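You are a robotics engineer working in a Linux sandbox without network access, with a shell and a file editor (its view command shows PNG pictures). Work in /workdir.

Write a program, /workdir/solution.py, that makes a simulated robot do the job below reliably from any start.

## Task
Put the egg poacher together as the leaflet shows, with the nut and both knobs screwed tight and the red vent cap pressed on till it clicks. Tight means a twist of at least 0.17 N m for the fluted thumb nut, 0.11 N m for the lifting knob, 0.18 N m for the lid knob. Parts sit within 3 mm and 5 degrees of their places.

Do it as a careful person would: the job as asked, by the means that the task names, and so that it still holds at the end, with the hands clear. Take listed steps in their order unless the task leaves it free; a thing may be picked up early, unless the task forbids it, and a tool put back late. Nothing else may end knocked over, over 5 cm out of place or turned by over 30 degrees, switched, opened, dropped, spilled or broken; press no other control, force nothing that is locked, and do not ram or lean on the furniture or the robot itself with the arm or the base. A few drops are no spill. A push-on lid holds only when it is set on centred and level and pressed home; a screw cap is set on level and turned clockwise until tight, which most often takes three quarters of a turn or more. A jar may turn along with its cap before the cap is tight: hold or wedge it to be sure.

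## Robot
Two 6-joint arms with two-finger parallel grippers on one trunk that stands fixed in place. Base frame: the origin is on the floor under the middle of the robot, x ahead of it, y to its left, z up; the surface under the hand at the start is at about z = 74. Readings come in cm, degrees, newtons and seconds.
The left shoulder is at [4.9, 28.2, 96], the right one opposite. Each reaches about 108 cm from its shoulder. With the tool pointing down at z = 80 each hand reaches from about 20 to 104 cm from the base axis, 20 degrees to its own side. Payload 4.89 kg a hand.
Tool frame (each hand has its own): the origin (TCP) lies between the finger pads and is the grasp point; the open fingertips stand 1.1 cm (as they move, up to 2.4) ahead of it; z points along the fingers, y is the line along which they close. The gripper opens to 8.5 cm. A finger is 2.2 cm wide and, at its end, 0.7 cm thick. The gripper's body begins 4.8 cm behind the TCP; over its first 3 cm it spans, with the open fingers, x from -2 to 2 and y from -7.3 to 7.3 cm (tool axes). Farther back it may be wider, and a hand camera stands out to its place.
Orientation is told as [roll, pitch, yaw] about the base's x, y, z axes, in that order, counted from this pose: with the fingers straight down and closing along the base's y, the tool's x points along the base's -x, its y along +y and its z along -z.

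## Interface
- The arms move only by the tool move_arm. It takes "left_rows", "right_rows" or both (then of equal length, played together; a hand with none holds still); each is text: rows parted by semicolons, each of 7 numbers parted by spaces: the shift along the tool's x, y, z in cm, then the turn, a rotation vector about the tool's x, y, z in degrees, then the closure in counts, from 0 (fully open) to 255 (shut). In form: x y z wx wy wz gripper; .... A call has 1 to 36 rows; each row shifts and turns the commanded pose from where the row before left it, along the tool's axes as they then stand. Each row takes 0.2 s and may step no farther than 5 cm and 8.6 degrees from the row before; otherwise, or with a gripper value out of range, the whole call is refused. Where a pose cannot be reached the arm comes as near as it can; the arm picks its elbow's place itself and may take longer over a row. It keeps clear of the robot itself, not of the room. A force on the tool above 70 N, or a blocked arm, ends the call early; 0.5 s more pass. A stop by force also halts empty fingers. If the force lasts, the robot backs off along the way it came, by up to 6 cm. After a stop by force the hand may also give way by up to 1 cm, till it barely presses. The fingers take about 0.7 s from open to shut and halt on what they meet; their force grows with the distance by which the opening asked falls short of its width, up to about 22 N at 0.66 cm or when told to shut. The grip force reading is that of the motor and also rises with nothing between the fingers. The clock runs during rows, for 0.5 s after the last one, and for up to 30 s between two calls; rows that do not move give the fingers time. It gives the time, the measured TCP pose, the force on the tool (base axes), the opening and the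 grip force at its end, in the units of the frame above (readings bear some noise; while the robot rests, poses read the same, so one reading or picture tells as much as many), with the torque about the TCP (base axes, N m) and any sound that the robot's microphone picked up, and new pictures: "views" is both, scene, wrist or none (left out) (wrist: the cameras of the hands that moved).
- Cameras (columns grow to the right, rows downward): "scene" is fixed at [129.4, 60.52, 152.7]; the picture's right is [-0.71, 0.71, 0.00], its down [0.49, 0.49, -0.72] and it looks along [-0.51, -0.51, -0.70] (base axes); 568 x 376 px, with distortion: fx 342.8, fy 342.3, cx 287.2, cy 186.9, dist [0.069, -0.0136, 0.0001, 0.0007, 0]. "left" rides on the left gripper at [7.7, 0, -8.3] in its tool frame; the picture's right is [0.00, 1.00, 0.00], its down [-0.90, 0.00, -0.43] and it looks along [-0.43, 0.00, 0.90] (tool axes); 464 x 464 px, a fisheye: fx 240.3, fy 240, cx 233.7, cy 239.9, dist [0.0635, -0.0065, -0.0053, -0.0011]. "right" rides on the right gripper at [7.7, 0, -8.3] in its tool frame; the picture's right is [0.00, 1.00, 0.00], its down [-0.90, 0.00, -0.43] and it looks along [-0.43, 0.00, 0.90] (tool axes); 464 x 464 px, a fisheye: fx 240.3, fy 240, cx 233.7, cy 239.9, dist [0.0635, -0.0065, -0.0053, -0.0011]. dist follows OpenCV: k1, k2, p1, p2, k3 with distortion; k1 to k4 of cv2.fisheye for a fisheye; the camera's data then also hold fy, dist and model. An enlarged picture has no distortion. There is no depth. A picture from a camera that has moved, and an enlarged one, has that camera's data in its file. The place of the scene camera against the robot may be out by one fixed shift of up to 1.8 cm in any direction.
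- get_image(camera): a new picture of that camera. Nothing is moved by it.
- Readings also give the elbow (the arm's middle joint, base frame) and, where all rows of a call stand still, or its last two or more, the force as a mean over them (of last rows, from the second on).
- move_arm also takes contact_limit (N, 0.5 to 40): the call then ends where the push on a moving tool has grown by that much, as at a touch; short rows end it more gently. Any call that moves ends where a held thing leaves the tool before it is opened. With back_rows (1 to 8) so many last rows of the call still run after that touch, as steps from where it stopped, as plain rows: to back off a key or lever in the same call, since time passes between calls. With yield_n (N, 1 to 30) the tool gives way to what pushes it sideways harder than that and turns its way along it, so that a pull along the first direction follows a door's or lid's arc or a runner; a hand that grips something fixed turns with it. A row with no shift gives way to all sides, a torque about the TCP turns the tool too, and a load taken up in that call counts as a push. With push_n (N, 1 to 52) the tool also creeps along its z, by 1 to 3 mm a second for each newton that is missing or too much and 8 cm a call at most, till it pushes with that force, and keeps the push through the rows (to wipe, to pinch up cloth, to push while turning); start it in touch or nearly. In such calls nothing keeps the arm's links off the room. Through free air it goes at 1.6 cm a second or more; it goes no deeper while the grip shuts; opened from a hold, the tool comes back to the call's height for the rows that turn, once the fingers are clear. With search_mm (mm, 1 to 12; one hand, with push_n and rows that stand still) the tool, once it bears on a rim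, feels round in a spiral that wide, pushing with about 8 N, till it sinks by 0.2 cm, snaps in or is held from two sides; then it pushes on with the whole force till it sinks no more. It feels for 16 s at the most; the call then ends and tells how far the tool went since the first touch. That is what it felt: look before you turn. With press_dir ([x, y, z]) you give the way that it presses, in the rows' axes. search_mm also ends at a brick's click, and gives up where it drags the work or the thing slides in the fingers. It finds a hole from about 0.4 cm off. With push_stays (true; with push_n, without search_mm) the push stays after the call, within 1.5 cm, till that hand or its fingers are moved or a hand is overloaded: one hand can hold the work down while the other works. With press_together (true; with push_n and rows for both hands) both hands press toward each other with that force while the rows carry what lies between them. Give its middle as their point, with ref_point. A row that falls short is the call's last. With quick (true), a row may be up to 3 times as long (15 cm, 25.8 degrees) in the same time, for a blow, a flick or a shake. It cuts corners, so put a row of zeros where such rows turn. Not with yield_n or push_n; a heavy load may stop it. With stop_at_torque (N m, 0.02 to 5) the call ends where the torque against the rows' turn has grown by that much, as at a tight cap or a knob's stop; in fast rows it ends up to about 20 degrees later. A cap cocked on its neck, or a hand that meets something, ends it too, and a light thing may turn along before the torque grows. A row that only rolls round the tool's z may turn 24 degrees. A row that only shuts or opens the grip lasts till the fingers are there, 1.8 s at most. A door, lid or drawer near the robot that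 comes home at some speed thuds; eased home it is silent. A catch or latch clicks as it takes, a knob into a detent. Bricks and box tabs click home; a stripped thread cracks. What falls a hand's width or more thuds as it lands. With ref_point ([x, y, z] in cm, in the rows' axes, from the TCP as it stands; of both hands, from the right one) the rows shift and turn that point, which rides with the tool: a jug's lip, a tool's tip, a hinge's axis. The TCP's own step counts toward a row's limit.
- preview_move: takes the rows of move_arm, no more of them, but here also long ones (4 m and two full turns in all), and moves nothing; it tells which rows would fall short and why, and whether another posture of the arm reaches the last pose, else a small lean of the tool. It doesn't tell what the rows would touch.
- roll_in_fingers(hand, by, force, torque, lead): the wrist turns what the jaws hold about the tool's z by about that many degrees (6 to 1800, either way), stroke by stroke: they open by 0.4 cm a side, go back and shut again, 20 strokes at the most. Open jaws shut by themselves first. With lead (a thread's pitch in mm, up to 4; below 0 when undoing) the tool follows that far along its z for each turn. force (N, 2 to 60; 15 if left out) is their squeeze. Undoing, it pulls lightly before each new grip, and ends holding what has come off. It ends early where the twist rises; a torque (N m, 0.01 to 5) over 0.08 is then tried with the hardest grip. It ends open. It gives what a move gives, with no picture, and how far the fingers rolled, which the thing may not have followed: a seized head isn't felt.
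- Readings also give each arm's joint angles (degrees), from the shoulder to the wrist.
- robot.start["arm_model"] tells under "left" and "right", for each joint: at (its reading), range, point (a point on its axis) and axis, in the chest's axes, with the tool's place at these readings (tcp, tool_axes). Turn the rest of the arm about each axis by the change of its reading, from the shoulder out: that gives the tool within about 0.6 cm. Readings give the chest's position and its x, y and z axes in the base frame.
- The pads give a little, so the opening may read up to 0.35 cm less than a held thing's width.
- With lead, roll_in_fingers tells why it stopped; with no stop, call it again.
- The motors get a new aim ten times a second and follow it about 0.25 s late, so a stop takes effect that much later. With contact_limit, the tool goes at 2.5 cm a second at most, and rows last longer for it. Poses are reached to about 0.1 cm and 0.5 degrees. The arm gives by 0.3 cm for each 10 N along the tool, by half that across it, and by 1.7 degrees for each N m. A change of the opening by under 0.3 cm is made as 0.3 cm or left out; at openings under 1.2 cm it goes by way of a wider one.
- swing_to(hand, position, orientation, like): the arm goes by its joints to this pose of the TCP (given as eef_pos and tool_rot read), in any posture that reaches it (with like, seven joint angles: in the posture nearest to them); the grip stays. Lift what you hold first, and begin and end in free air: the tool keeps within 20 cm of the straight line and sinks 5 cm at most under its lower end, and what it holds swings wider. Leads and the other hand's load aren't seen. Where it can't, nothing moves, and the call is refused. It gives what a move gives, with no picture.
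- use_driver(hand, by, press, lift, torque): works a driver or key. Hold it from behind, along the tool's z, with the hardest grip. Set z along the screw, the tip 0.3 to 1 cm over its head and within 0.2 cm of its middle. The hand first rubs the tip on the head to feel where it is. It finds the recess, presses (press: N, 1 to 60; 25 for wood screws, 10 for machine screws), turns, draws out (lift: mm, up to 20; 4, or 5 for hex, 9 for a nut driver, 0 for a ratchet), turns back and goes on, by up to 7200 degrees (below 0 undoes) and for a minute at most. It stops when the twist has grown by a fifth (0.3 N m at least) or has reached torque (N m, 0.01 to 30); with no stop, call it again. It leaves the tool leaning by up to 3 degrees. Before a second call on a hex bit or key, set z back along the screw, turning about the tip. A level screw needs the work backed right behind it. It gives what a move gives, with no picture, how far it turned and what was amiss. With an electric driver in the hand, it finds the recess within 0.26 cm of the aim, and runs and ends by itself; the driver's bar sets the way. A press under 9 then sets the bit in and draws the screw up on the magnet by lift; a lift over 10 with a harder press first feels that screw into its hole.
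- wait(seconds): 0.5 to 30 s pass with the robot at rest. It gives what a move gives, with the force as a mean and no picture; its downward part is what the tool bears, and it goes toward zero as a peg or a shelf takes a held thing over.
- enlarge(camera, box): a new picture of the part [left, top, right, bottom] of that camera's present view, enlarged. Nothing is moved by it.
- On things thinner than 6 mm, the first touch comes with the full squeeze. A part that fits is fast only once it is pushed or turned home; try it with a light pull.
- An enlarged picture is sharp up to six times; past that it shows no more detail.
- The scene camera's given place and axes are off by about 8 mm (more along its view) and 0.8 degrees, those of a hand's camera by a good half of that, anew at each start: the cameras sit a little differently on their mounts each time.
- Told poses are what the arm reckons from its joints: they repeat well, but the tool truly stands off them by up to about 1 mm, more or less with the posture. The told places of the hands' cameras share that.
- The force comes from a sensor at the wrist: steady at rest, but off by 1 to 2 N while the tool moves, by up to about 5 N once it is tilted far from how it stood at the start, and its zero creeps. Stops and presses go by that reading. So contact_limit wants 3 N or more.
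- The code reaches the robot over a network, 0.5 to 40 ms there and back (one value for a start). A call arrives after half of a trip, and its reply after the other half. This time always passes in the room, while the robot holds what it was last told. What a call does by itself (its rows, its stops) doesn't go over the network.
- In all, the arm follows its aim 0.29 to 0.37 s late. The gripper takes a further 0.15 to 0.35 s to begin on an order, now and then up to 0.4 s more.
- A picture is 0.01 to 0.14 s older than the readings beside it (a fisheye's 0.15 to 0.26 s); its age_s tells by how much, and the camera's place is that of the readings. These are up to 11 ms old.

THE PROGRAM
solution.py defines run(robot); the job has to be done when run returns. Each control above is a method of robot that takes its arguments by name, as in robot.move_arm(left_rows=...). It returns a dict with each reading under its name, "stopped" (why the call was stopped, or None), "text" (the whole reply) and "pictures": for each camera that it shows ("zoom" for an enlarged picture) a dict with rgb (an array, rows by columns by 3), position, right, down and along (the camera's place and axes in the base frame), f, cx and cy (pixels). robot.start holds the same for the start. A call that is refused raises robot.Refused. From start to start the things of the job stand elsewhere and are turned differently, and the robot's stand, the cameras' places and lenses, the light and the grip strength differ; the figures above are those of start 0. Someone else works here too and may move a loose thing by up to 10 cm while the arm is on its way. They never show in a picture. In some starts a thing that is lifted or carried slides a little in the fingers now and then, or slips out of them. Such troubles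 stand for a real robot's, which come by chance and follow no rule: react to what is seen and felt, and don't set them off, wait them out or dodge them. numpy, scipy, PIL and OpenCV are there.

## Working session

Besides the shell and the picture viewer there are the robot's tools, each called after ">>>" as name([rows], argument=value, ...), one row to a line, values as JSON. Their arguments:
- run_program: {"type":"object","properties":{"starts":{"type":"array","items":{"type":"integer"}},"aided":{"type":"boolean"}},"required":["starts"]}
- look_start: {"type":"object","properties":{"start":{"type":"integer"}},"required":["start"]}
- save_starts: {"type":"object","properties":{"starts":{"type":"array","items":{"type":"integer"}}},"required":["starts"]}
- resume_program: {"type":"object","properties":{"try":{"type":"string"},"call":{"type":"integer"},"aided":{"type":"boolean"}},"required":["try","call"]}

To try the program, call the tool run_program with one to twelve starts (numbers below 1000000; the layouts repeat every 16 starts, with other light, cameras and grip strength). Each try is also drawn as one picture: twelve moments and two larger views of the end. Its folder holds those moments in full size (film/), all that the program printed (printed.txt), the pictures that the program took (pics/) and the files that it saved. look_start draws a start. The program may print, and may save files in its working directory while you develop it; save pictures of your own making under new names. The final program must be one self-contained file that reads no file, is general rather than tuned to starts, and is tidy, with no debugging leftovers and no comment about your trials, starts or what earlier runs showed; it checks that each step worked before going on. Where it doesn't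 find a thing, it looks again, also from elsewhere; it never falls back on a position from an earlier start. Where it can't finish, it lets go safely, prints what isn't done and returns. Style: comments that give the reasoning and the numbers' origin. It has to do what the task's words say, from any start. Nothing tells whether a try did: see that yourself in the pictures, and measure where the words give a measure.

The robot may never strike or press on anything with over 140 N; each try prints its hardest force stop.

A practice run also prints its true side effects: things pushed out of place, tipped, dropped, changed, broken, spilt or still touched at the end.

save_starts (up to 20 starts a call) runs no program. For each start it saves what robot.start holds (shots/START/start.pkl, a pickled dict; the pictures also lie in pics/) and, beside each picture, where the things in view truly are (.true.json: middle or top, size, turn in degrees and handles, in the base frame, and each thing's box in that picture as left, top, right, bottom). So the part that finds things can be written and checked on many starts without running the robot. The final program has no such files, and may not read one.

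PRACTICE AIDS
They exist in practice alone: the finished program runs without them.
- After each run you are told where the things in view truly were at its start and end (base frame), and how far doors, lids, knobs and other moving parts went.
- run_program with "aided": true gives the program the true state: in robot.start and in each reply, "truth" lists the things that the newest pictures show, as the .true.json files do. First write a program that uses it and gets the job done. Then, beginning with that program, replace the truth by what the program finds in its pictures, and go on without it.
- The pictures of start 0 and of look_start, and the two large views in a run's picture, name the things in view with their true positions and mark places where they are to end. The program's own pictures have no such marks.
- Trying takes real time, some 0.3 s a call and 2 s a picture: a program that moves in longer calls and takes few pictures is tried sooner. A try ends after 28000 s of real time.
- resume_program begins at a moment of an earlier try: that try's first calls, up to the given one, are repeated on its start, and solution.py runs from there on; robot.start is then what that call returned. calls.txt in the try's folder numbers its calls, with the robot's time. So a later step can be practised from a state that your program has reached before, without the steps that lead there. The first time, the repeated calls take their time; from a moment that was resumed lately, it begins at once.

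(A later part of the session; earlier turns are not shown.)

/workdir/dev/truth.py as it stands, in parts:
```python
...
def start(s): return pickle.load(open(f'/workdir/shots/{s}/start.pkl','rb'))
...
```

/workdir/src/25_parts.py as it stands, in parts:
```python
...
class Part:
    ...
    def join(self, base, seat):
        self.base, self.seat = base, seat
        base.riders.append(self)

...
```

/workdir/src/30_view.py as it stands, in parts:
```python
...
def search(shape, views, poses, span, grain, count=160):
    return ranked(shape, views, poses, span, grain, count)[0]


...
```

>>> resume_program(try="028_start68", call=203, aided=true)

```text
start 68: the program ran to its end; ended at 531 s after 103 calls; force stops 0; side effects: none; picture: runs/031_start68/film.png
truly, at the start (base frame, cm): poacher pan middle [69.0, 7.8, 77.5], turned 90.0 degrees; pan handle middle [80.1, 32.7, 74.8], turned 71.0 degrees; three-armed trivet middle [44.6, 50.2, 76.9], turned 155.0 degrees; cup plate middle [42.7, -29.6, 74.9], turned -124.0 degrees; poaching cup middle [58.8, 26.3, 76.4], turned 134.0 degrees; poaching cup middle [69.1, 25.6, 76.4], turned 92.0 degrees; poaching cup middle [60.8, 41.1, 76.4], turned -98.0 degrees; poaching cup middle [74.4, 49.0, 76.4], turned 25.0 degrees; poacher lid middle [72.5, -19.5, 77.4], turned -30.0 degrees; finger guard middle [62.7, -10.5, 74.6], turned 63.0 degrees; fluted thumb nut middle [88.2, 9.7, 75.2], turned 10.0 degrees; lifting knob middle [66.6, 54.1, 75.2], turned 76.0 degrees; lid knob middle [69.6, -37.5, 75.5], turned -137.0 degrees; vent cap middle [88.5, 0.3, 74.8], turned -129.0 degrees; leaflet middle [40.8, 7.3, 87.3], turned 90.0 degrees
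truly, at the end (base frame, cm): poacher pan middle [69.0, 7.9, 77.5], turned 90.0 degrees; pan handle middle [69.0, 23.9, 79.4], turned 90.0 degrees; three-armed trivet middle [44.6, 50.2, 76.9], turned 155.0 degrees; cup plate middle [42.7, -29.6, 74.9], turned -124.0 degrees; poaching cup middle [58.8, 26.3, 76.4], turned 134.0 degrees; poaching cup middle [48.9, 35.6, 76.4], turned 66.0 degrees; poaching cup middle [60.8, 41.1, 76.4], turned -98.0 degrees; poaching cup middle [74.4, 49.0, 76.4], turned 25.0 degrees; poacher lid middle [72.5, -19.5, 77.4], turned -30.0 degrees; finger guard middle [62.7, -10.5, 74.6], turned 63.0 degrees; fluted thumb nut middle [69.0, 18.6, 81.4], turned 3.0 degrees; lifting knob middle [66.6, 54.1, 75.2], turned 76.0 degrees; lid knob middle [69.6, -37.5, 75.5], turned -137.0 degrees; vent cap middle [88.5, 0.3, 74.8], turned -129.0 degrees; leaflet middle [40.8, 7.3, 87.3], turned 90.0 degrees
0.13, 0.12, 0.08, 0.07] 0.1 2.48 24.2  nut yaw 12.0 z [80.2, 82.7] ndle yaw 90.0 z [78.6, 80.2]
123.0 [0.19, 0.13, 0.12, 0.06] 0.125 2.48 23.7  nut yaw 10.0 z [80.2, 82.7] ndle yaw 90.0 z [78.6, 80.2]
121.1 [0.16, 0.11, 0.11, 0.08] 0.115 2.48 24.1  nut yaw 9.0 z [80.2, 82.7] ndle yaw 90.0 z [78.6, 80.2]
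119.0 [0.19, 0.13, 0.1, 0.08] 0.125 2.48 24.2  nut yaw 7.0 z [80.2, 82.7] ndle yaw 90.0 z [78.6, 80.2]
117.0 [0.21, 0.15, 0.13, 0.11] 0.15 2.48 23.7  nut yaw 7.0 z [80.2, 82.7] ndle yaw 90.0 z [78.6, 80.2]
115.0 [0.17, 0.12, 0.13, 0.1] 0.13 2.48 24.0  nut yaw 7.0 z [80.2, 82.7] ndle yaw 90.0 z [78.6, 80.2]
113.1 [0.13, 0.08, 0.05, 0.05] 0.078 2.48 23.4  nut yaw 7.0 z [80.2, 82.7] ndle yaw 90.0 z [78.6, 80.2]
111.0 [0.13, 0.13, 0.08, 0.09] 0.108 2.48 24.0  nut yaw 7.0 z [80.2, 82.7] ndle yaw 90.0 z [78.6, 80.2]
109.1 [0.2, 0.13, 0.1, 0.1] 0.132 2.48 23.8  nut yaw 7.0 z [80.2, 82.7] ndle yaw 90.0 z [78.6, 80.2]
107.1 [0.21, 0.16, 0.11, 0.07] 0.138 2.48 24.2  nut yaw 6.0 z [80.2, 82.7] ndle yaw 90.0 z [78.6, 80.2]
104.9 [0.18, 0.12, 0.1, 0.08] 0.12 2.45 24.2  nut yaw 6.0 z [80.2, 82.7] ndle yaw 90.0 z [78.6, 80.2]
103.1 [0.22, 0.14, 0.08, 0.08] 0.13 2.48 23.5  nut yaw 6.0 z [80.2, 82.7] ndle yaw 90.0 z [78.6, 80.2]
roll 0.2 t 457.6 [68.93, 18.63, 83.44] [0.6, 0.0, 101.7] Fz -0.7 T 0.01 op 3.73 grip 0.1 ['fingers rolled: 0.0', 'strokes: 2', 'stopped: the twist at the wrist rose to the torque asked for']
      nut yaw 6.0 z [80.2, 82.7] ndle yaw 90.0 z [78.6, 80.2]
roll 0.25 t 467.4 [68.92, 18.65, 83.42] [0.0, 0.5, 11.8] Fz -0.1 T 0.0 op 3.6 grip 0.1 ['fingers rolled: 90.0', 'strokes: 2']
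      nut yaw 5.0 z [80.2, 82.7] ndle yaw 90.0 z [78.6, 80.2]
roll 0.25 t 486.3 [68.89, 18.62, 83.43] [0.0, 0.7, -10.2] Fz -0.8 T 0.0 op 3.73 grip 0.0 ['fingers rolled: 55.0', 'strokes: 2', 'stopped: the twist at the wrist rose to the torque asked for']
      nut yaw 5.0 z [80.2, 82.7] ndle yaw 90.0 z [78.6, 80.2]
roll 0.3 t 495.7 [68.89, 18.61, 83.41] [-0.8, 0.1, -100.2] Fz -0.7 T 0.01 op 3.6 grip 0.0 ['fingers rolled: 90.0', 'strokes: 2']
      nut yaw 4.0 z [80.2, 82.7] ndle yaw 90.0 z [78.6, 80.2]
roll 0.35 t 514.8 [68.95, 18.63, 83.43] [-0.8, 0.1, -130.0] Fz -0.8 T 0.01 op 3.6 grip 0.1 ['fingers rolled: 90.0', 'strokes: 2']
      nut yaw 3.0 z [80.2, 82.7] ndle yaw 90.0 z [78.6, 80.2]
roll 0.4 t 531.4 [69.02, 18.63, 83.44] [-0.9, -0.3, -159.8] Fz -0.7 T 0.0 op 3.6 grip 0.0 ['fingers rolled: 90.0', 'strokes: 2']
      nut yaw 3.0 z [80.2, 82.7] ndle yaw 90.0 z [78.6, 80.2]
```

```bash
cd /workdir && cat runs/031_start68/printed.txt | cut -c1-400 | head -14
```

```text
[{'name': 'fluted thumb nut', 'centre': [68.9, 18.7, 81.5], 'size': [2.5, 2.5, 2.5], 'yaw': 37.0, 'tilt': 0, 'foot_top_z': [80.2, 82.7]}]
144.8 [0.01, 0.01, 0.01, 0.01] 0.01 2.48 24.2  nut yaw 31.0 z [80.2, 82.7] ndle yaw 90.0 z [78.6, 80.2]
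138.8 [0.02, 0.0, 0.02, 0.0] 0.01 2.48 24.3  nut yaw 25.0 z [80.2, 82.7] ndle yaw 90.0 z [78.6, 80.2]
132.8 [0.08, 0.05, 0.04, 0.05] 0.055 2.48 24.0  nut yaw 19.0 z [80.2, 82.7] ndle yaw 90.0 z [78.6, 80.2]
130.8 [0.09, 0.07, 0.06, 0.06] 0.07 2.48 23.6  nut yaw 17.0 z [80.2, 82.7] ndle yaw 90.0 z [78.6, 80.2]
128.8 [0.12, 0.07, 0.07, 0.06] 0.08 2.48 24.2  nut yaw 15.0 z [80.2, 82.7] ndle yaw 90.0 z [78.6, 80.2]
126.9 [0.13, 0.09, 0.09, 0.08] 0.098 2.48 23.9  nut yaw 14.0 z [80.2, 82.7] ndle yaw 90.0 z [78.6, 80.2]
125.1 [0.13, 0.12, 0.08, 0.07] 0.1 2.48 24.2  nut yaw 12.0 z [80.2, 82.7] ndle yaw 90.0 z [78.6, 80.2]
123.0 [0.19, 0.13, 0.12, 0.06] 0.125 2.48 23.7  nut yaw 10.0 z [80.2, 82.7] ndle yaw 90.0 z [78.6, 80.2]
121.1 [0.16, 0.11, 0.11, 0.08] 0.115 2.48 24.1  nut yaw 9.0 z [80.2, 82.7] ndle yaw 90.0 z [78.6, 80.2]
119.0 [0.19, 0.13, 0.1, 0.08] 0.125 2.48 24.2  nut yaw 7.0 z [80.2, 82.7] ndle yaw 90.0 z [78.6, 80.2]
117.0 [0.21, 0.15, 0.13, 0.11] 0.15 2.48 23.7  nut yaw 7.0 z [80.2, 82.7] ndle yaw 90.0 z [78.6, 80.2]
115.0 [0.17, 0.12, 0.13, 0.1] 0.13 2.48 24.0  nut yaw 7.0 z [80.2, 82.7] ndle yaw 90.0 z [78.6, 80.2]
113.1 [0.13, 0.08, 0.05, 0.05] 0.078 2.48 23.4  nut yaw 7.0 z [80.2, 82.7] ndle yaw 90.0 z [78.6, 80.2]
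```

```bash
cd /workdir && cat > solution.py <<'EOF'
import numpy as np
def truth(r):
    t={x['name']:x for x in r.get('truth',[])}
    return ' '.join(f"{n[-4:]} yaw {t[n]['yaw']} " for n in ('fluted thumb nut','pan handle') if n in t)
def run(robot):
    def mv(tag,rows,**k):
        r=robot.move_arm(left_rows=';'.join(rows),**k)
        print(tag,r['left_eef_pos'],r['left_tool_rot'],'F',r['left_contact_force'],'T',r['left_wrist_torque'][2],r['left_opening'],r['left_grip_force'],r['stopped'],truth(robot.get_image(camera='left')))
    def back(a):
        robot.move_arm(left_rows=';'.join(['0 0 0 0 0 0 135']*4+[f'0 0 0 0 0 -22.5 135']*a+['0 0 0 0 0 0 135']+['0 0 0 0 0 0 255']*5))
    mv('slow',['0 0 0 0 0 3 255']*15)
    mv('slow',['0 0 0 0 0 3 255']*15)
    mv('slow',['0 0 0 0 0 3 255']*15)
    mv('mid',['0 0 0 0 0 9 255']*5)
    mv('mid',['0 0 0 0 0 9 255']*5)
    back(10)
    mv('fast',['0 0 0 0 0 22.5 255']*4)
    mv('fast',['0 0 0 0 0 22.5 255']*4)
    back(8)
    mv('fast',['0 0 0 0 0 22.5 255']*10)
    back(10)
    mv('slow',['0 0 0 0 0 3 255']*30)
    mv('mid',['0 0 0 0 0 9 255']*15)
EOF
```

```text
(no output)
```

>>> resume_program(try="028_start68", call=203, aided=true)

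```text
start 68: the program ran to its end; ended at 415 s after 23 calls; force stops 0; side effects: po nut is still touched; picture: runs/032_start68/film.png
truly, at the start (base frame, cm): poacher pan middle [69.0, 7.8, 77.5], turned 90.0 degrees; pan handle middle [80.1, 32.7, 74.8], turned 71.0 degrees; three-armed trivet middle [44.6, 50.2, 76.9], turned 155.0 degrees; cup plate middle [42.7, -29.6, 74.9], turned -124.0 degrees; poaching cup middle [58.8, 26.3, 76.4], turned 134.0 degrees; poaching cup middle [69.1, 25.6, 76.4], turned 92.0 degrees; poaching cup middle [60.8, 41.1, 76.4], turned -98.0 degrees; poaching cup middle [74.4, 49.0, 76.4], turned 25.0 degrees; poacher lid middle [72.5, -19.5, 77.4], turned -30.0 degrees; finger guard middle [62.7, -10.5, 74.6], turned 63.0 degrees; fluted thumb nut middle [88.2, 9.7, 75.2], turned 10.0 degrees; lifting knob middle [66.6, 54.1, 75.2], turned 76.0 degrees; lid knob middle [69.6, -37.5, 75.5], turned -137.0 degrees; vent cap middle [88.5, 0.3, 74.8], turned -129.0 degrees; leaflet middle [40.8, 7.3, 87.3], turned 90.0 degrees
truly, at the end (base frame, cm): poacher pan middle [68.9, 7.9, 77.5], turned 90.0 degrees; pan handle middle [68.9, 23.9, 79.4], turned 90.0 degrees; three-armed trivet middle [44.6, 50.2, 76.9], turned 155.0 degrees; cup plate middle [42.7, -29.6, 74.9], turned -124.0 degrees; poaching cup middle [58.8, 26.3, 76.4], turned 134.0 degrees; poaching cup middle [48.9, 35.6, 76.4], turned 66.0 degrees; poaching cup middle [60.8, 41.1, 76.4], turned -98.0 degrees; poaching cup middle [74.4, 49.0, 76.4], turned 25.0 degrees; poacher lid middle [72.5, -19.5, 77.4], turned -30.0 degrees; finger guard middle [62.7, -10.5, 74.6], turned 63.0 degrees; fluted thumb nut middle [68.9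, 18.6, 81.4], turned 4.0 degrees; lifting knob middle [66.6, 54.1, 75.2], turned 76.0 degrees; lid knob middle [69.6, -37.5, 75.5], turned -137.0 degrees; vent cap middle [88.5, 0.3, 74.8], turned -129.0 degrees; leaflet middle [40.8, 7.3, 87.3], turned 90.0 degrees
slow [68.92, 18.62, 83.44] [0.3, 0.0, 105.9] F [-0.4, 0.4, -0.2] T 0.19 2.45 23.8 None  nut yaw 7.0  ndle yaw 90.0 
slow [68.91, 18.64, 83.43] [0.0, 0.3, 60.9] F [-0.3, 0.4, -0.4] T 0.21 2.48 24.0 None  nut yaw 7.0  ndle yaw 90.0 
slow [68.93, 18.65, 83.41] [-0.1, 0.3, 16.0] F [-0.9, -0.2, -0.2] T 0.2 2.45 23.4 None  nut yaw 6.0  ndle yaw 90.0 
mid [68.93, 18.63, 83.41] [-0.1, -0.2, -28.9] F [-0.2, -0.1, -0.5] T 0.22 2.48 23.6 None  nut yaw 6.0  ndle yaw 90.0 
mid [68.91, 18.64, 83.4] [-0.2, -0.1, -73.9] F [-0.2, 0.6, -0.4] T 0.15 2.45 23.7 None  nut yaw 6.0  ndle yaw 90.0 
fast [68.9, 18.62, 83.41] [-0.1, 0.3, 60.9] F [-0.5, 0.1, -0.2] T 0.22 2.48 23.4 None  nut yaw 6.0  ndle yaw 90.0 
fast [68.89, 18.66, 83.4] [-0.2, 0.2, -28.9] F [0.1, 0.3, -0.8] T 0.19 2.48 23.7 None  nut yaw 6.0  ndle yaw 90.0 
fast [68.92, 18.63, 83.35] [0.0, 0.0, -74.2] F [0.1, -0.2, -0.5] T 0.21 2.45 24.3 None  nut yaw 5.0  ndle yaw 90.0 
slow [68.92, 18.68, 83.39] [0.0, 0.1, 60.9] F [-0.3, -0.1, -0.4] T 0.24 2.48 23.9 None  nut yaw 5.0  ndle yaw 90.0 
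mid [68.89, 18.65, 83.37] [0.0, -0.1, -74.0] F [-0.7, 0.5, -0.4] T 0.18 2.48 23.5 None  nut yaw 4.0  ndle yaw 90.0
```

```bash
cd /workdir && cat > dev/tw.py <<'EOF'
import glob,re,sys
for f in sorted(g for p in sys.argv[2:] for g in glob.glob(f'/workdir/runs/{p}*/log.txt')):
    on=False;seqs=[]
    for l in open(f):
        if l.startswith('STEP'): step=l
        if l.startswith('TIGHTEN') and sys.argv[1] in step: on=True;z=float(l.split()[-1]);seq=[]
        elif l.startswith('TIGHT ') and on: on=False;seqs.append((seq,l.split()[1]))
        elif on and 'move_arm3' in l: seq.append(round(100*(float(re.search(r'T\[(.*?)\]',l)[1].split()[2])-z)))
    seqs=[s for s in seqs if max(s[0],default=0)>8]
    for s,r in seqs[:2]+seqs[2:][-1:]: print(f[14:-8],len(seqs),r,*s)
EOF
python3 dev/tw.py nut 025 026 027 028
```

```text
025_start39 1 True -7 8 13 18 25
025_start41 1 True -4 12 17 20 20 25
025_start42 1 True -6 9 8 23 25
025_start48 1 True -9 15 21 18 24
025_start54 1 True -5 12 16 17 17 16 20 25
025_start59 1 True -11 20 24
026_start37 1 True -5 8 16 12 14 16 15 20 19 14 12 13 14 18
026_start40 2 False -5 12 16 20 20 21 20 18 20 20 18 17 19 23
026_start40 2 True -5 4 15 20 21 21 22 21 14 21 19 15 20 14
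026_start41 1 True -4 13 12 20 19 19 24
026_start44 4 False 3 6 13 17 14 16 22 19 18 19 14 14 15 20
026_start44 4 False -7 16 17 20 22 19 21 18 18 14 20 20 20 19
026_start44 4 True -10 21 26
026_start45 2 False -7 16 16 19 19 20 22 20 18 17 18 17 18 19
026_start45 2 True -3 24
026_start46 1 True -7 13 10 17 23 23 31
026_start47 1 True -4 13 15 18 21 19 22 24
026_start49 1 True -7 12 14 19 20 25
027_start37 1 True -1 11 14 16 21 24
027_start50 1 True -5 16 7 14 28
027_start51 1 True -5 13 15 17 21 21 27
027_start52 1 True -6 12 17 18 19 23 21 26
027_start53 2 False -5 9 8 15 13 17 12 20 18 15 11 15 17 16
027_start53 2 True -2 6 7 8 11 17 18 18 27
027_start55 1 True 0 9 13 19 24
027_start56 6 False -4 11 12 16 18 14 20 19 15 14 19 16 20 18
027_start56 6 False -5 6 18 22 21 14 18 18 20 17 18 15 14 19
027_start56 6 True -6 19 18 18 20 22 23 21 18 17 20 19 26
027_start57 1 True -3 9 10 16 17 19 24
028_start58 1 True -5 13 17 17 22 21 28
028_start60 1 True -3 10 13 15 21 20 18 29
028_start61 40 False 0 4 10 9 15 16 16 10 14 11 14 15 15 13
028_start61 40 False -7 12 10 14 17 17 15 18 13 13 13 14 14 14
028_start61 40 True -11 19 24
028_start62 1 True -2 15 11 18 26
028_start63 1 True -6 13 24
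028_start64 1 True 2 8 7 13 11 16 26
028_start65 1 True -7 12 15 18 23 23 23 19 21 20 19 23 23 21
028_start67 1 True -6 8 12 14 18 21 19 26
028_start68 15 False 5 7 8 13 17 18 20 19 18 17 16 19 15 13
028_start68 15 False 1 16 16 17 17 15 13 19 19 20 20 16 16 19
028_start68 15 True 9 17 19 21 23 13 18 19 19 26
028_start69 27 False -5 7 14 10 16 14 15 17 16 14 13 12 18 18
028_start69 27 False -6 11 19 18 22 20 19 14 12 18 13 17 22 14
028_start69 27 True -4 22 16 15 13 16 17 24
028_start70 1 True -4 7 11 15 23 19 24
```

```bash
cd /workdir && python3 dev/tw.py "lifting knob" 026 027 028; python3 dev/tw.py "lid knob" 026 027 028; python3 - <<'EOF'
import glob,pickle
# motor force in a hard grip is not logged; show what start.pkl offers
print(sorted(glob.glob('/workdir/shots/*'))[:3])
EOF
```

```text
026_start40 1 True -1 21
026_start41 1 True -3 23
026_start44 1 True -5 16 20
026_start45 1 True -3 16 18
026_start46 1 True -4 21
026_start47 1 True -4 14 20
026_start49 1 True -3 19
027_start37 1 True 2 7 7 9 13 20
027_start50 1 True -6 20
027_start51 1 True 2 28
027_start52 1 True -5 16 20
027_start53 1 True 1 21
027_start55 1 True 2 18
027_start56 1 True -6 18
027_start57 1 True -3 21
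028_start58 1 True -7 31
028_start60 1 True 0 22
028_start61 1 True 3 15 18
028_start62 1 True -4 18
028_start63 1 True 0 12 17
028_start64 1 True 2 15 20
028_start65 1 True -5 25
028_start67 1 True -3 20
028_start68 1 True -1 18
028_start69 1 True 1 16 17
028_start70 1 True -4 25
026_start40 1 True -2 33
026_start41 1 True 7 31
026_start44 1 True -5 29
026_start45 1 True -4 27
026_start46 1 True 0 21 39
026_start47 1 True -8 29
026_start49 1 True -1 27
027_start37 1 True -6 31
027_start50 1 True 0 2 21 44
027_start51 1 True -2 31
027_start52 1 True -1 31
027_start53 1 True 1 25
027_start55 1 True -4 24 39
027_start56 1 True 2 18 27
027_start57 1 True 3 28
028_start58 1 True 0 29
028_start60 1 True -2 20 35
028_start61 1 True 0 13 23 26
028_start62 1 True -3 23 43
028_start63 1 True -7 22 33
028_start64 1 True 0 26
028_start65 1 True 0 30
028_start68 1 True 2 27
028_start69 1 True -6 16 20 20 25
028_start70 1 True -5 32
['/workdir/shots/0', '/workdir/shots/1', '/workdir/shots/10']
```

```bash
cd /workdir && ls && wc -l src/* && cat build.py
```

```text
build.py
dev
pics
runs
shots
solution.py
src
src_bak_ctx10
src_bak_ctx7
src_bak_ctx9
start0
    13 src/00_head.py
    79 src/10_geom.py
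   152 src/20_shape.py
   263 src/25_parts.py
   254 src/30_view.py
   179 src/35_find.py
   101 src/40_arm.py
   158 src/45_hand.py
   358 src/50_plan.py
   330 src/60_work.py
   164 src/70_fit.py
   448 src/80_job.py
  2499 total
import sys,glob
s=''.join(open(f).read() for f in sorted(glob.glob('/workdir/src/[0-9]*.py'))).rstrip()+'\n'
for f in sys.argv[1:]: s+=open('/workdir/dev/'+f+'.py').read()
open('/workdir/solution.py','w').write(s)
compile(s,'solution.py','exec')
```

```bash
cd /workdir && cat src/80_job.py
```

```text
# ----------------------------------------------------------------------------
# The job
# ----------------------------------------------------------------------------

# The stud's radius, height over the seat and pitch (cm) are measured; tight (N m) is the task's. The
# trivet and the lid would turn along, so they are pressed down (N) while the thread runs and as it tightens.
Thread = namedtuple("Thread", "radius height pitch tight running_push tightening_push")
# seats are poses in the frame of the part named by on. The part is brought in
# rise cm above its seat and can first touch entry cm above it. It is in if it
# comes to rest between the heights rests: one that is well past its entry slides
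# home by itself, and one that goes deeper has caught and swung in the fingers.
Step = namedtuple("Step", "kind on seats rise entry rests thread", defaults=[(-0.35, 0.55), None])


def any_turn(x, z):
    return [level(x, 0, z, a) for a in ALL_ROUND]


CUP_STEP = Step(CUP, PLATE, [level(0, 0, -2.3, a) @ shift(HOLE_RING) for a in HOLES], 8.0, 3.2)
STEPS = [
    Step(HANDLE, PAN, [HANDLE_SEAT], 4.5, 2.4),
    Step(NUT, PAN, any_turn(13.6, 6.2), 3.5, 0.8, (0.4, 1.0), Thread(0.3, 0.8, 0.11, 0.17, 2, 2)),
    Step(TRIVET, PAN, [level(0, 0, 0.4, a) for a in (0, 120, 240)], 8.5, 6.7),
    Step(PLATE, TRIVET, [level(0, 0, 3.25, a) for a in (0, 90, 180, 270)], 5.5, 3.4),
    Step(LIFTING_KNOB, PLATE, any_turn(0, 1.85), 4.0, 0.8, (0.4, 1.0), Thread(0.395, 0.7, 0.12, 0.11, 8, 18)),
    CUP_STEP, CUP_STEP, CUP_STEP, CUP_STEP,
    Step(LID, PAN, [level(0, 0, 6.3, VENT)], 4.0, 0.9, (-0.35, 0.25)),
    Step(GUARD, LID, any_turn(0, 4.82), 5.0, 2.1),
    Step(LID_KNOB, LID, any_turn(0, 6.02), 4.0, 0.9, (0.3, 1.0), Thread(0.39, 0.88, 0.12, 0.18, 11, 24)),
    Step(CAP, LID, any_turn(6.0, 3.02), 4.0, 1.1, (-0.2, 0.45)),
]
STEP_OF = {step.kind: step for step in STEPS}
SEATED = 0.25            # cm; the task allows 0.3
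MOST_SLIDE = 0.45        # cm; a part that has slid farther is set down and taken anew
MOST_SHIFT, MOST_TURN = 0.15, 2.5        # half of what the task allows
SIDE_STEP = 0.12         # cm; about what a chamfer makes up for
SIDE_STEPS = [(0, 0), (0, 0), (1, 0), (-1, 0), (0, 1), (0, -1), (0, 0), (1, 1), (-1, -1), (1, -1), (-1, 1)]
ROLL_A_ROW = 20          # degrees; 24 are allowed
HARD_GRIP = 3.0          # the cost from which a grip is so strained that the part is better swept nearer
ATTEMPTS = 14           # at one step, counting its checks
TABLE = 74.0             # the stated height; the survey measures it


class Fitter(Handler):
    def place_of(self, kind):
        """Where a part sits in the finished poacher."""
        step = STEP_OF.get(kind)
        return self.place_of(step.on) @ step.seats[0] if step else self.the(PAN).pose

    def goal_of(self, step):
        poses = self.place_of(step.on) @ np.array(step.seats)
        taken = [rider.pose for rider in self.the(step.on).riders if rider.kind is step.kind]
        free = np.array([pose for pose in poses if all(flat_gap(pose, other) > 2 for other in taken)])
        return Goal(free, raised(free, step.rise), [g for g in step.kind.grips if g.fits], step.thread is not None)

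    def shut_in(self, kind):
        """The loose parts that this one, in its place, would touch or make hard to grip."""
        later = self.supposing([p for p in self.parts if p.kind is not kind] + [Part(kind, self.place_of(kind))])
        for part in self.parts:
            if part.loose and part.kind is not kind:
                apart = later.the(kind).distance(apply(part.pose, part.kind.shape.corners)).min()
                if apart < 1.5 or (apart < 15 and later.ease(part) > max(2.5, self.ease(part) + 0.3)):
                    yield part

    def aside(self, part):
        return self.detour(part, part.pose, self.goal_of(STEP_OF[part.kind]))

    def next_move(self, parts, goal):
        """The next move that brings one of parts toward the goal: the part to move,
        the move, and whether it ends at the goal."""
        moves = [(part, move, True) for part in parts if (move := self.direct(part, part.pose, goal))]
        moves = moves or [(part, move, False) for part in parts if (move := self.detour(part, part.pose, goal))]
        if moves:
            return min(moves, key=lambda option: option[1].cost)
        for other in sorted(self.parts, key=lambda other: flat_gap(other.pose, parts[0].pose)):
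            if other.loose and other is not parts[0] and flat_gap(other.pose, parts[0].pose) < 30:
                without = self.supposing([part for part in self.parts if part is not other])
                if without.ease(parts[0]) < np.inf and (move := self.aside(other)):
                    return other, move, False
        return parts[0], self.stand(parts[0], self.takes(parts[0])), False

    def fetch(self, kind, goal):
        """Takes a part with a grip that suits the goal; gives the hand and the pose to go to."""
        for _ in range(8):
            self.put_right()
            part, move, final = self.next_move([part for part in self.parts if part.kind is kind and part.loose], goal)
            self.take(part, move.hand, move.grip)
            if final:
                return move.hand, move.goal
            self.put_down(move.hand, move.goal)
        raise Trouble(f"the {kind.name} could not be brought within reach")

    def make_room(self, kind):
        """Moves away the loose parts that this one would shut in."""
        for part in list(self.shut_in(kind)):
            if move := self.aside(part):
                self.take(part, move.hand, move.grip)
                self.put_down(move.hand, move.goal)

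    def sweep_in(self):
        """While the handle is still loose, pushes into reach with it what lies too far off."""
        for part in self.parts:
            while (part.loose and part.kind not in (HANDLE, TRIVET) and part.swept < 3
                   and self.ease_alone(part, part.pose) > HARD_GRIP and (goal := self.sweeps(part))):
                part.swept += 1
                hand, start = self.fetch(HANDLE, goal)
                stroke = goal.entries[self.goal_costs(hand, hand.part, hand.grip, goal).argmin()] @ inv(start)
                self.touch_down(hand, start)
                # It glides just over the table, so as to catch even a flat part.
                hand.line(raised(hand.pose, 0.12 - GIVE[2] * hand.push), still=1)
                hand.line(stroke @ hand.aim, 0.4, contact_limit=2 * TOUCH)
                part.pose, part.lost = stroke @ part.pose, True
                hand.line(shift(*-0.15 * stroke[:3, 3]) @ raised(hand.aim, 0.3), 0.5)
                hand.line(hand.aim @ shift(z=-BACK_OFF))
                self.park(hand, False)
                self.put_right()

    def look_pose(self, hand, kind, hover):
        """From where the hand sees the seat. The handle hides the pins below it and
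        the lid the whole pan, so these two are held to one side."""
        if kind is HANDLE:
            poses = np.array([hover @ shift(y=y) for y in (5, -5)])
        elif kind is LID:
            axis = level(*self.the(PAN).pose[:3, 3])
            aside = shift(*(-10 * hover[:3, 0] * [1, 1, 0] + 8 * UP)) @ hover
            poses = np.array([axis @ turn(z=a) @ inv(axis) @ aside for a in sorted(range(-180, 180, 30), key=abs)])
        else:
            return hover
        costs = self.pose_costs(hand, poses, hand.opening, [hand.part], self.load_of(hand))
        return poses[np.argmin(costs + 0.15 * np.arange(len(poses)))]

    def find_stud(self, hand, thread, seat):
        """A thread must be met within 0.15 cm, so the seat is corrected by a close-up of its stud alone."""
        shape = Shape([stud(thread.radius, 0, thread.height)], floor=-1)
        views = [hand.close_up(apply(seat, shape.corners))]
        found, share = fit(shape, views, search(shape, views, [seat], 0.45, 0.03), np.eye(6, 2) * 0.1, (3, 2.5))
        return found if share > 0.5 else seat

    def insert(self, hand, step, seat):
        """Lines the held part up with its seat by sight, and lowers it in; what catches is tried again."""
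        part, kind, base = hand.part, step.kind, self.the(step.on)
        for _ in range(6):
            self.travel(hand, self.look_pose(hand, kind, raised(base.pose @ seat @ hand.hold, step.rise)))
            if self.see_hold(hand) > MOST_SLIDE:
                raise Trouble(f"the {kind.name} has slid in the fingers")
            before = base.pose
            focus = (base.pose @ seat)[:3, 3] + min(step.entry, 2.4) * UP
            self.measure(hand, base, 1.0, 0, None if step.thread or step.on is PAN else focus)
            if kind is LID:      # the bit of rim in view only shows that the pan is still there
                base.move(before)
            goal = self.find_stud(hand, step.thread, base.pose @ seat) if step.thread else base.pose @ seat
            goal = shift(*part.allowance) @ goal
            if kind in (HANDLE, LID):
                self.travel(hand, raised(goal @ hand.hold, step.rise))
            left = self.lower(hand, goal, step.entry + 0.4)
            if step.rests[0] < left < step.rests[1]:
                return
            self.allow_for_catch(hand)
            hand.line(raised(hand.pose, step.rise - left), 0.5)
        raise Trouble(f"the {kind.name} does not go in")

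    def allow_for_catch(self, hand):
        """A wall or a chamfer pushes the hand the way that the part should go. Without
        such a push, the next tries go once more by sight and then a little to each side."""
        part, pushed = hand.part, np.zeros(2) if hand.tare is None else (hand.force - hand.tare)[:2]
        part.catches += 1
        if np.linalg.norm(pushed) > 1.3 and np.linalg.norm(part.allowance) < 2.5 * SIDE_STEP:
            part.allowance = part.allowance + SIDE_STEP * pushed / np.linalg.norm(pushed)
        else:
            part.allowance = SIDE_STEP * np.array(SIDE_STEPS[part.catches % len(SIDE_STEPS)])

    def free_roll(self, hand, way):
        """How far the wrist can roll from here, clockwise (way 1) or back (-1)."""
        angles = np.arange(5, 340, 5)
        poses = np.array([hand.aim @ turn(z=way * a) for a in angles])
        q, ok = hand.arm.solve(poses)
        # Where the arm has little room already, it is enough not to lose any.
        room = self.arm_room(hand, q, hand.grip.opening, [hand.part])
        ok &= room > min(LEAST_ROOM, room[0] - 0.1)
        return 5 * int(np.argmin(np.r_[ok, False]))

    def regrip(self, hand, tool):
        """Opens, rolls back as far as the wrist can by whole flats, and shuts again about tool."""
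        period = hand.part.kind.period or 5
        unloaded = raised(hand.aim, GIVE[2] * hand.push)
        hand.play([unloaded])
        hand.move_fingers(hand.grip.opening)
        hand.tare = None
        angle = self.free_roll(hand, -1) // period * period
        rows = math.ceil(angle / ROLL_A_ROW)
        hand.play([hand.aim @ turn(z=-angle * k / rows) for k in range(1, rows + 1)], still=1)
        hand.settle(tool_pose(tool, yaw_of(hand.pose)))
        hand.tare, zero = hand.force, hand.torque[2]
        hand.move_fingers(0)
        self.check_hold(hand)
        return zero

    def start_thread(self, hand, thread):
        """The first stroke goes about the part's own axis, however it lies in the fingers."""
        # The fingers centre it between them; any offset seen that way is the camera's error.
        hand.hold = hand.hold @ shift(y=inv(hand.hold)[1, 3])
        axis = level(*hand.held_pose[:3, 3])
        first = raised(hand.aim, GIVE[2] * (hand.push - min(thread.running_push, 5)))
        angles = np.arange(8, self.free_roll(hand, 1), 8)
        hand.play([first] + [axis @ level(0, 0, -thread.pitch * a / 360, -a) @ inv(axis) @ first for a in angles],
                  stop_at_torque=0.12)
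        self.check_hold(hand)

    def screw(self, hand, thread):
        """Runs the held nut or knob down its thread, stroke by stroke, and tightens it."""
        part, lift = hand.part, hand.grip.hold[2, 3]
        x, y, height = hand.held_pose[:3, 3] + lift * UP
        home = (part.base.pose @ part.seat)[2, 3] + lift
        hand.hold = hand.grip.hold
        # Every thread is home within seven turns.
        for _ in range(16):
            zero = self.regrip(hand, (x, y, max(height, home)))
            pressed = raised(hand.aim, -GIVE[2] * thread.running_push)
            angle = self.free_roll(hand, 1)
            angles = np.linspace(0, angle, math.ceil(angle / ROLL_A_ROW) + 1)
            reply = hand.play([pressed] + [pressed @ level(0, 0, thread.pitch * a / 360, a) for a in angles],
                              stop_at_torque=min(0.65 * thread.tight, 0.09))
            height = hand.pose[2, 3]
            if reply["stopped"] or height < home + 0.05:
                if self.free_roll(hand, 1) < 45:
                    zero = self.regrip(hand, (x, y, max(height, home)))
                if self.tighten(hand, thread, zero):
                    if height > home + SEATED + 0.1:
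                        self.unscrew(hand, thread)
                        raise Trouble(f"the {part.kind.name} was stuck above its seat")
                    part.fast = True
                    return
        raise Trouble(f"the {part.kind.name} does not get tight")

    def unscrew(self, hand, thread):
        """Turns the held nut or knob back till it comes off."""
        hand.play([raised(hand.aim, GIVE[2] * hand.push)])
        hand.tare = None
        for _ in range(2):
            hand.call("roll_in_fingers", hand=hand.name, by=-1800, lead=-10 * thread.pitch, force=30)
            if hand.opening < hand.grip.width + 0.3:
                hand.part.part_from_base()
                hand.line(raised(hand.pose, 3), 0.5)
                return

    def tighten(self, hand, thread, zero):
        """Turns on by small steps, reading the twist at rest, till it is well over
        the task's figure: the reading is uncertain by 0.03 N m."""
        aim = raised(hand.aim, GIVE[2] * (hand.push - thread.tightening_push))
        twists = []
        for angle in range(0, 42, 3):
            hand.play([aim @ turn(z=angle)], still=2)
            twists.append(hand.torque[2] - zero)
            if twists[-1] > thread.tight + 0.06:
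                return True
        if hand.part.kind is NUT and max(twists) > 0.1:
            # The fingers slip on the nut at about this twist; this control squeezes harder.
            hand.play([raised(hand.aim, GIVE[2] * hand.push)])
            hand.heard, hand.tare = "", None
            hand.call("roll_in_fingers", hand=hand.name, by=120, lead=10 * thread.pitch, torque=thread.tight + 0.08)
            hand.tare = hand.force
            return "torque asked for" in hand.heard
        return max(twists) > thread.tight + 0.035

    def press_cap(self, cap):
        """Presses the cap home with the shut fingertips, harder by steps, till it snaps on."""
        tip = cap.pose[:3, 3] + (tip_ahead(0) + CAP.shape.corners[:, 2].max()) * UP
        tools = np.array([tool_pose(tip, yaw) for yaw in ALL_ROUND])
        options = [(cost + gap(hand.pose, tool)[1] / 200 + flat_gap(hand.pose, tool) / 50, hand, tool)
                   for hand in self.hands for cost, tool in zip(self.pose_costs(hand, tools, 0, [cap]), tools)]
        _, hand, tool = min(options, key=lambda option: option[0])
        self.travel(hand, raised(tool, 4), 0)
        hand.settle(raised(tool, 1.8))
        hand.tare, hand.heard = hand.force, ""
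        hand.line(raised(tool, -0.2), 0.1, contact_limit=TOUCH)
        # Push fits take up to 45 N, so a cap that bears more without a sound is on already.
        for _ in range(10):
            cap.fast = "snap" in hand.heard or "click" in hand.heard or hand.push > 48
            if cap.fast or hand.pose[2, 3] < tool[2, 3] - 0.6:
                break
            hand.line(raised(hand.aim, -GIVE[2] * min(10, 53 - hand.push)), 0.1, still=2)
        cap.fast &= abs(hand.pose[2, 3] - tool[2, 3]) < SEATED + 0.1
        hand.line(raised(hand.pose, 4), 0.4)
        hand.tare = None

    def install(self, step):
        """Brings a part to its place and leaves it there."""
        if step.kind is HANDLE:
            self.sweep_in()
        if step.kind in (HANDLE, LID):
            self.make_room(step.kind)
        hand, place = self.fetch(step.kind, self.goal_of(step))
        part, base, seat = hand.part, self.the(step.on), inv(self.place_of(step.on)) @ place
        try:
            self.insert(hand, step, seat)
        except Trouble:
            # Dropped over the pan, the trivet may land in its place, where a search could hardly tell it from the floor.
            if step.kind is TRIVET and part.lost and flat_gap(part.pose, place) < 12:
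                part.pose, part.lost = base.pose @ seat, False
                part.join(base, step.seats[0])
            raise
        part.join(base, seat if step.kind is CUP else step.seats[0])
        if step.thread:
            self.start_thread(hand, step.thread)
            self.screw(hand, step.thread)
        self.leave_seated(hand)

    def leave_seated(self, hand):
        part = hand.part
        self.let_go(hand, raised(hand.pose, BACK_OFF))
        part.pose = part.base.pose @ part.seat

    def best_grip(self, part, poses, spins=False):
        """The hand and grip that can take a seated part through these poses."""
        goal = Goal(poses, raised(poses, BACK_OFF), [g for g in part.kind.grips if g.fits and g.cost < 0.8], spins)
        options = [(self.goal_costs(hand, part, grip, goal).max() + grip.cost + flat_gap(hand.pose, part.pose) / 50, hand, grip)
                   for hand in self.hands for grip in goal.grips]
        cost, hand, grip = min(options, key=lambda option: option[0])
        if cost == np.inf:
            raise Trouble(f"the {part.kind.name} can't be gripped where it sits")
        return hand, grip

    def finish(self, part):
        """Makes sure that a part sits as it should, and puts right what doesn't."""
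        thread = STEP_OF[part.kind].thread
        for _ in range(5):
            correction = self.inspect(part)
            if thread and not part.fast:
                hand, grip = self.best_grip(part, part.pose[None], True)
                self.seize(part, hand, grip)
                hand.tare = hand.force
                self.screw(hand, thread)
                self.leave_seated(hand)
            elif part.kind is CAP and not part.fast:
                self.press_cap(part)
            elif correction:
                self.adjust(part, correction)
            else:
                part.checked = True
                return
        raise Trouble(f"the {part.kind.name} does not sit as it should")

    def see_seated(self, hand, part):
        """Measures a fitted part and what it sits on; gives whether it is there."""
        kind, base, pan = part.kind, part.base, self.the(PAN)
        if self.the(LID).loose:
            self.measure(hand, pan, 1.0)
        if base is not pan:
            self.measure(hand, base, 1.0, 180 * (kind in (LIFTING_KNOB, LID_KNOB)))
        views = self.views_of(hand, part, 1.0)
        pose, _ = locate(kind, views, part.pose, 0.8, 180 if STEP_OF[kind].thread or kind is TRIVET else 10,
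                         DROOPING if kind is HANDLE else UPRIGHT)
        there = shows(part, views, pose) and flat_gap(pose, base.pose @ part.seat) < 0.6
        if there:
            part.pose = level(*pose[:2, 3], part.pose[2, 3], yaw_of(pose))
        return there or part.fast and kind is not CAP        # a tight thread has been felt, and needs no picture

    def inspect(self, part):
        """Looks at a fitted part from above, if need be from two sides. Gives the shift and turn that
        would set it straight, or None if it is. With a knob that is the part which it holds
        fast: tightening may have turned that along."""
        kind, base = part.kind, part.base
        judged = base if kind in (LIFTING_KNOB, LID_KNOB) else part
        point = judged.middle if kind is HANDLE else np.r_[judged.pose[:2, 3], judged.middle[2]]
        hand = self.go_to_see(point, 20 + judged.kind.shape.radius)
        if not (self.see_seated(hand, part)
                or self.see_seated(self.go_to_see(point, 20 + judged.kind.shape.radius, yaw_of(hand.pose) + 90), part)):
            part.part_from_base()
            part.lost = True
            raise Trouble(f"the {kind.name} is not in its place")
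        if kind is CUP and self.correction(base):      # the cup has turned the plate
            self.the(LIFTING_KNOB).checked = False
        if kind in (TRIVET, PLATE, CUP):
            return self.correction(part, base.pose @ part.seat, kind is TRIVET)
        return self.correction(base) if judged is base else None

    def correction(self, part, place=None, shifts=True):
        """The shift and turn that bring a part to its place, or None if they are small.
        A part that hangs in a hole or on a stud can only be turned."""
        place = self.place_of(part.kind) if place is None else place
        off = (place - part.pose)[:2, 3] * shifts
        angle = wrap(yaw_of(place) - yaw_of(part.pose), part.kind.period)
        return (off, angle) if abs(angle) > MOST_TURN or np.linalg.norm(off) > MOST_SHIFT else None

    def adjust(self, part, correction):
        """Grips a seated part, lifts it a little with what hangs on it, and sets it straight."""
        off, angle = correction
        shares = np.linspace(0, 1, math.ceil(abs(angle) / 15) + 2)
        poses = np.array([shift(*off * k) @ part.pose @ turn(z=angle * k) for k in shares])
        hand, grip = self.best_grip(part, poses)
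        tools = poses @ grip.hold
        self.travel(hand, tools[0] @ shift(z=-BACK_OFF), grip.opening)
        self.grasp(hand, part, grip, tools[0])
        lifted = raised(tools, 0.25)
        hand.line(lifted[0], 0.1)
        hand.play([pose for a, b in zip(lifted, lifted[1:]) for pose in straight(a, b, 0.1, 5)], still=1)
        hand.line(tools[-1], 0.1, still=1, contact_limit=TOUCH + 2)
        hand.move_fingers(grip.opening)
        hand.line(raised(hand.pose, BACK_OFF), 0.8)
        judged = part.base if STEP_OF[part.kind].thread else part
        judged.move(poses[-1] @ inv(part.pose) @ judged.pose)

    def to_do(self):
        """The leaflet's steps whose parts have not been seen to sit as they should, each with its part if it is on."""
        joined, steps = [part for part in self.parts if part.base], []
        for step in STEPS:
            part = next((part for part in joined if part.kind is step.kind), None)
            joined = [other for other in joined if other is not part]
            steps += [(step, part)] * (part is None or not part.checked)
        return steps

    def assemble(self):
        """Works through the leaflet; after any trouble it takes up the first open step again."""
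        attempts, fewest = 0, len(STEPS)
        while steps := self.to_do():
            if len(steps) < fewest:
                attempts, fewest = 0, len(steps)
            (step, part), attempts = steps[0], attempts + 1
            if attempts > ATTEMPTS:
                raise Trouble(f"the {step.kind.name} could not be fitted")
            try:
                self.put_right()
                if part and part.base:
                    self.finish(part)
                else:
                    self.install(step)
            except Trouble as trouble:
                print(f"Trying again, since {trouble}.")

    def clear_hands(self):
        """Lets go of what is still held, and takes the hands away."""
        for hand in self.hands:
            try:
                self.empty(hand)
                self.rest(hand)
            except Trouble:
                hand.line(hand.aim @ shift(z=-2 * BACK_OFF), contact_limit=2 * TOUCH)


def run(robot):
    fitter = Fitter([Hand(robot, name) for name in ("left", "right")], TABLE)
    try:
        fitter.survey()
        fitter.assemble()
        print("The egg poacher is put together.")
    except Trouble as trouble:
        print(f"Stopped, since {trouble}. Not done:", ", ".join(step.kind.name for step, _ in fitter.to_do()))
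    fitter.clear_hands()
```

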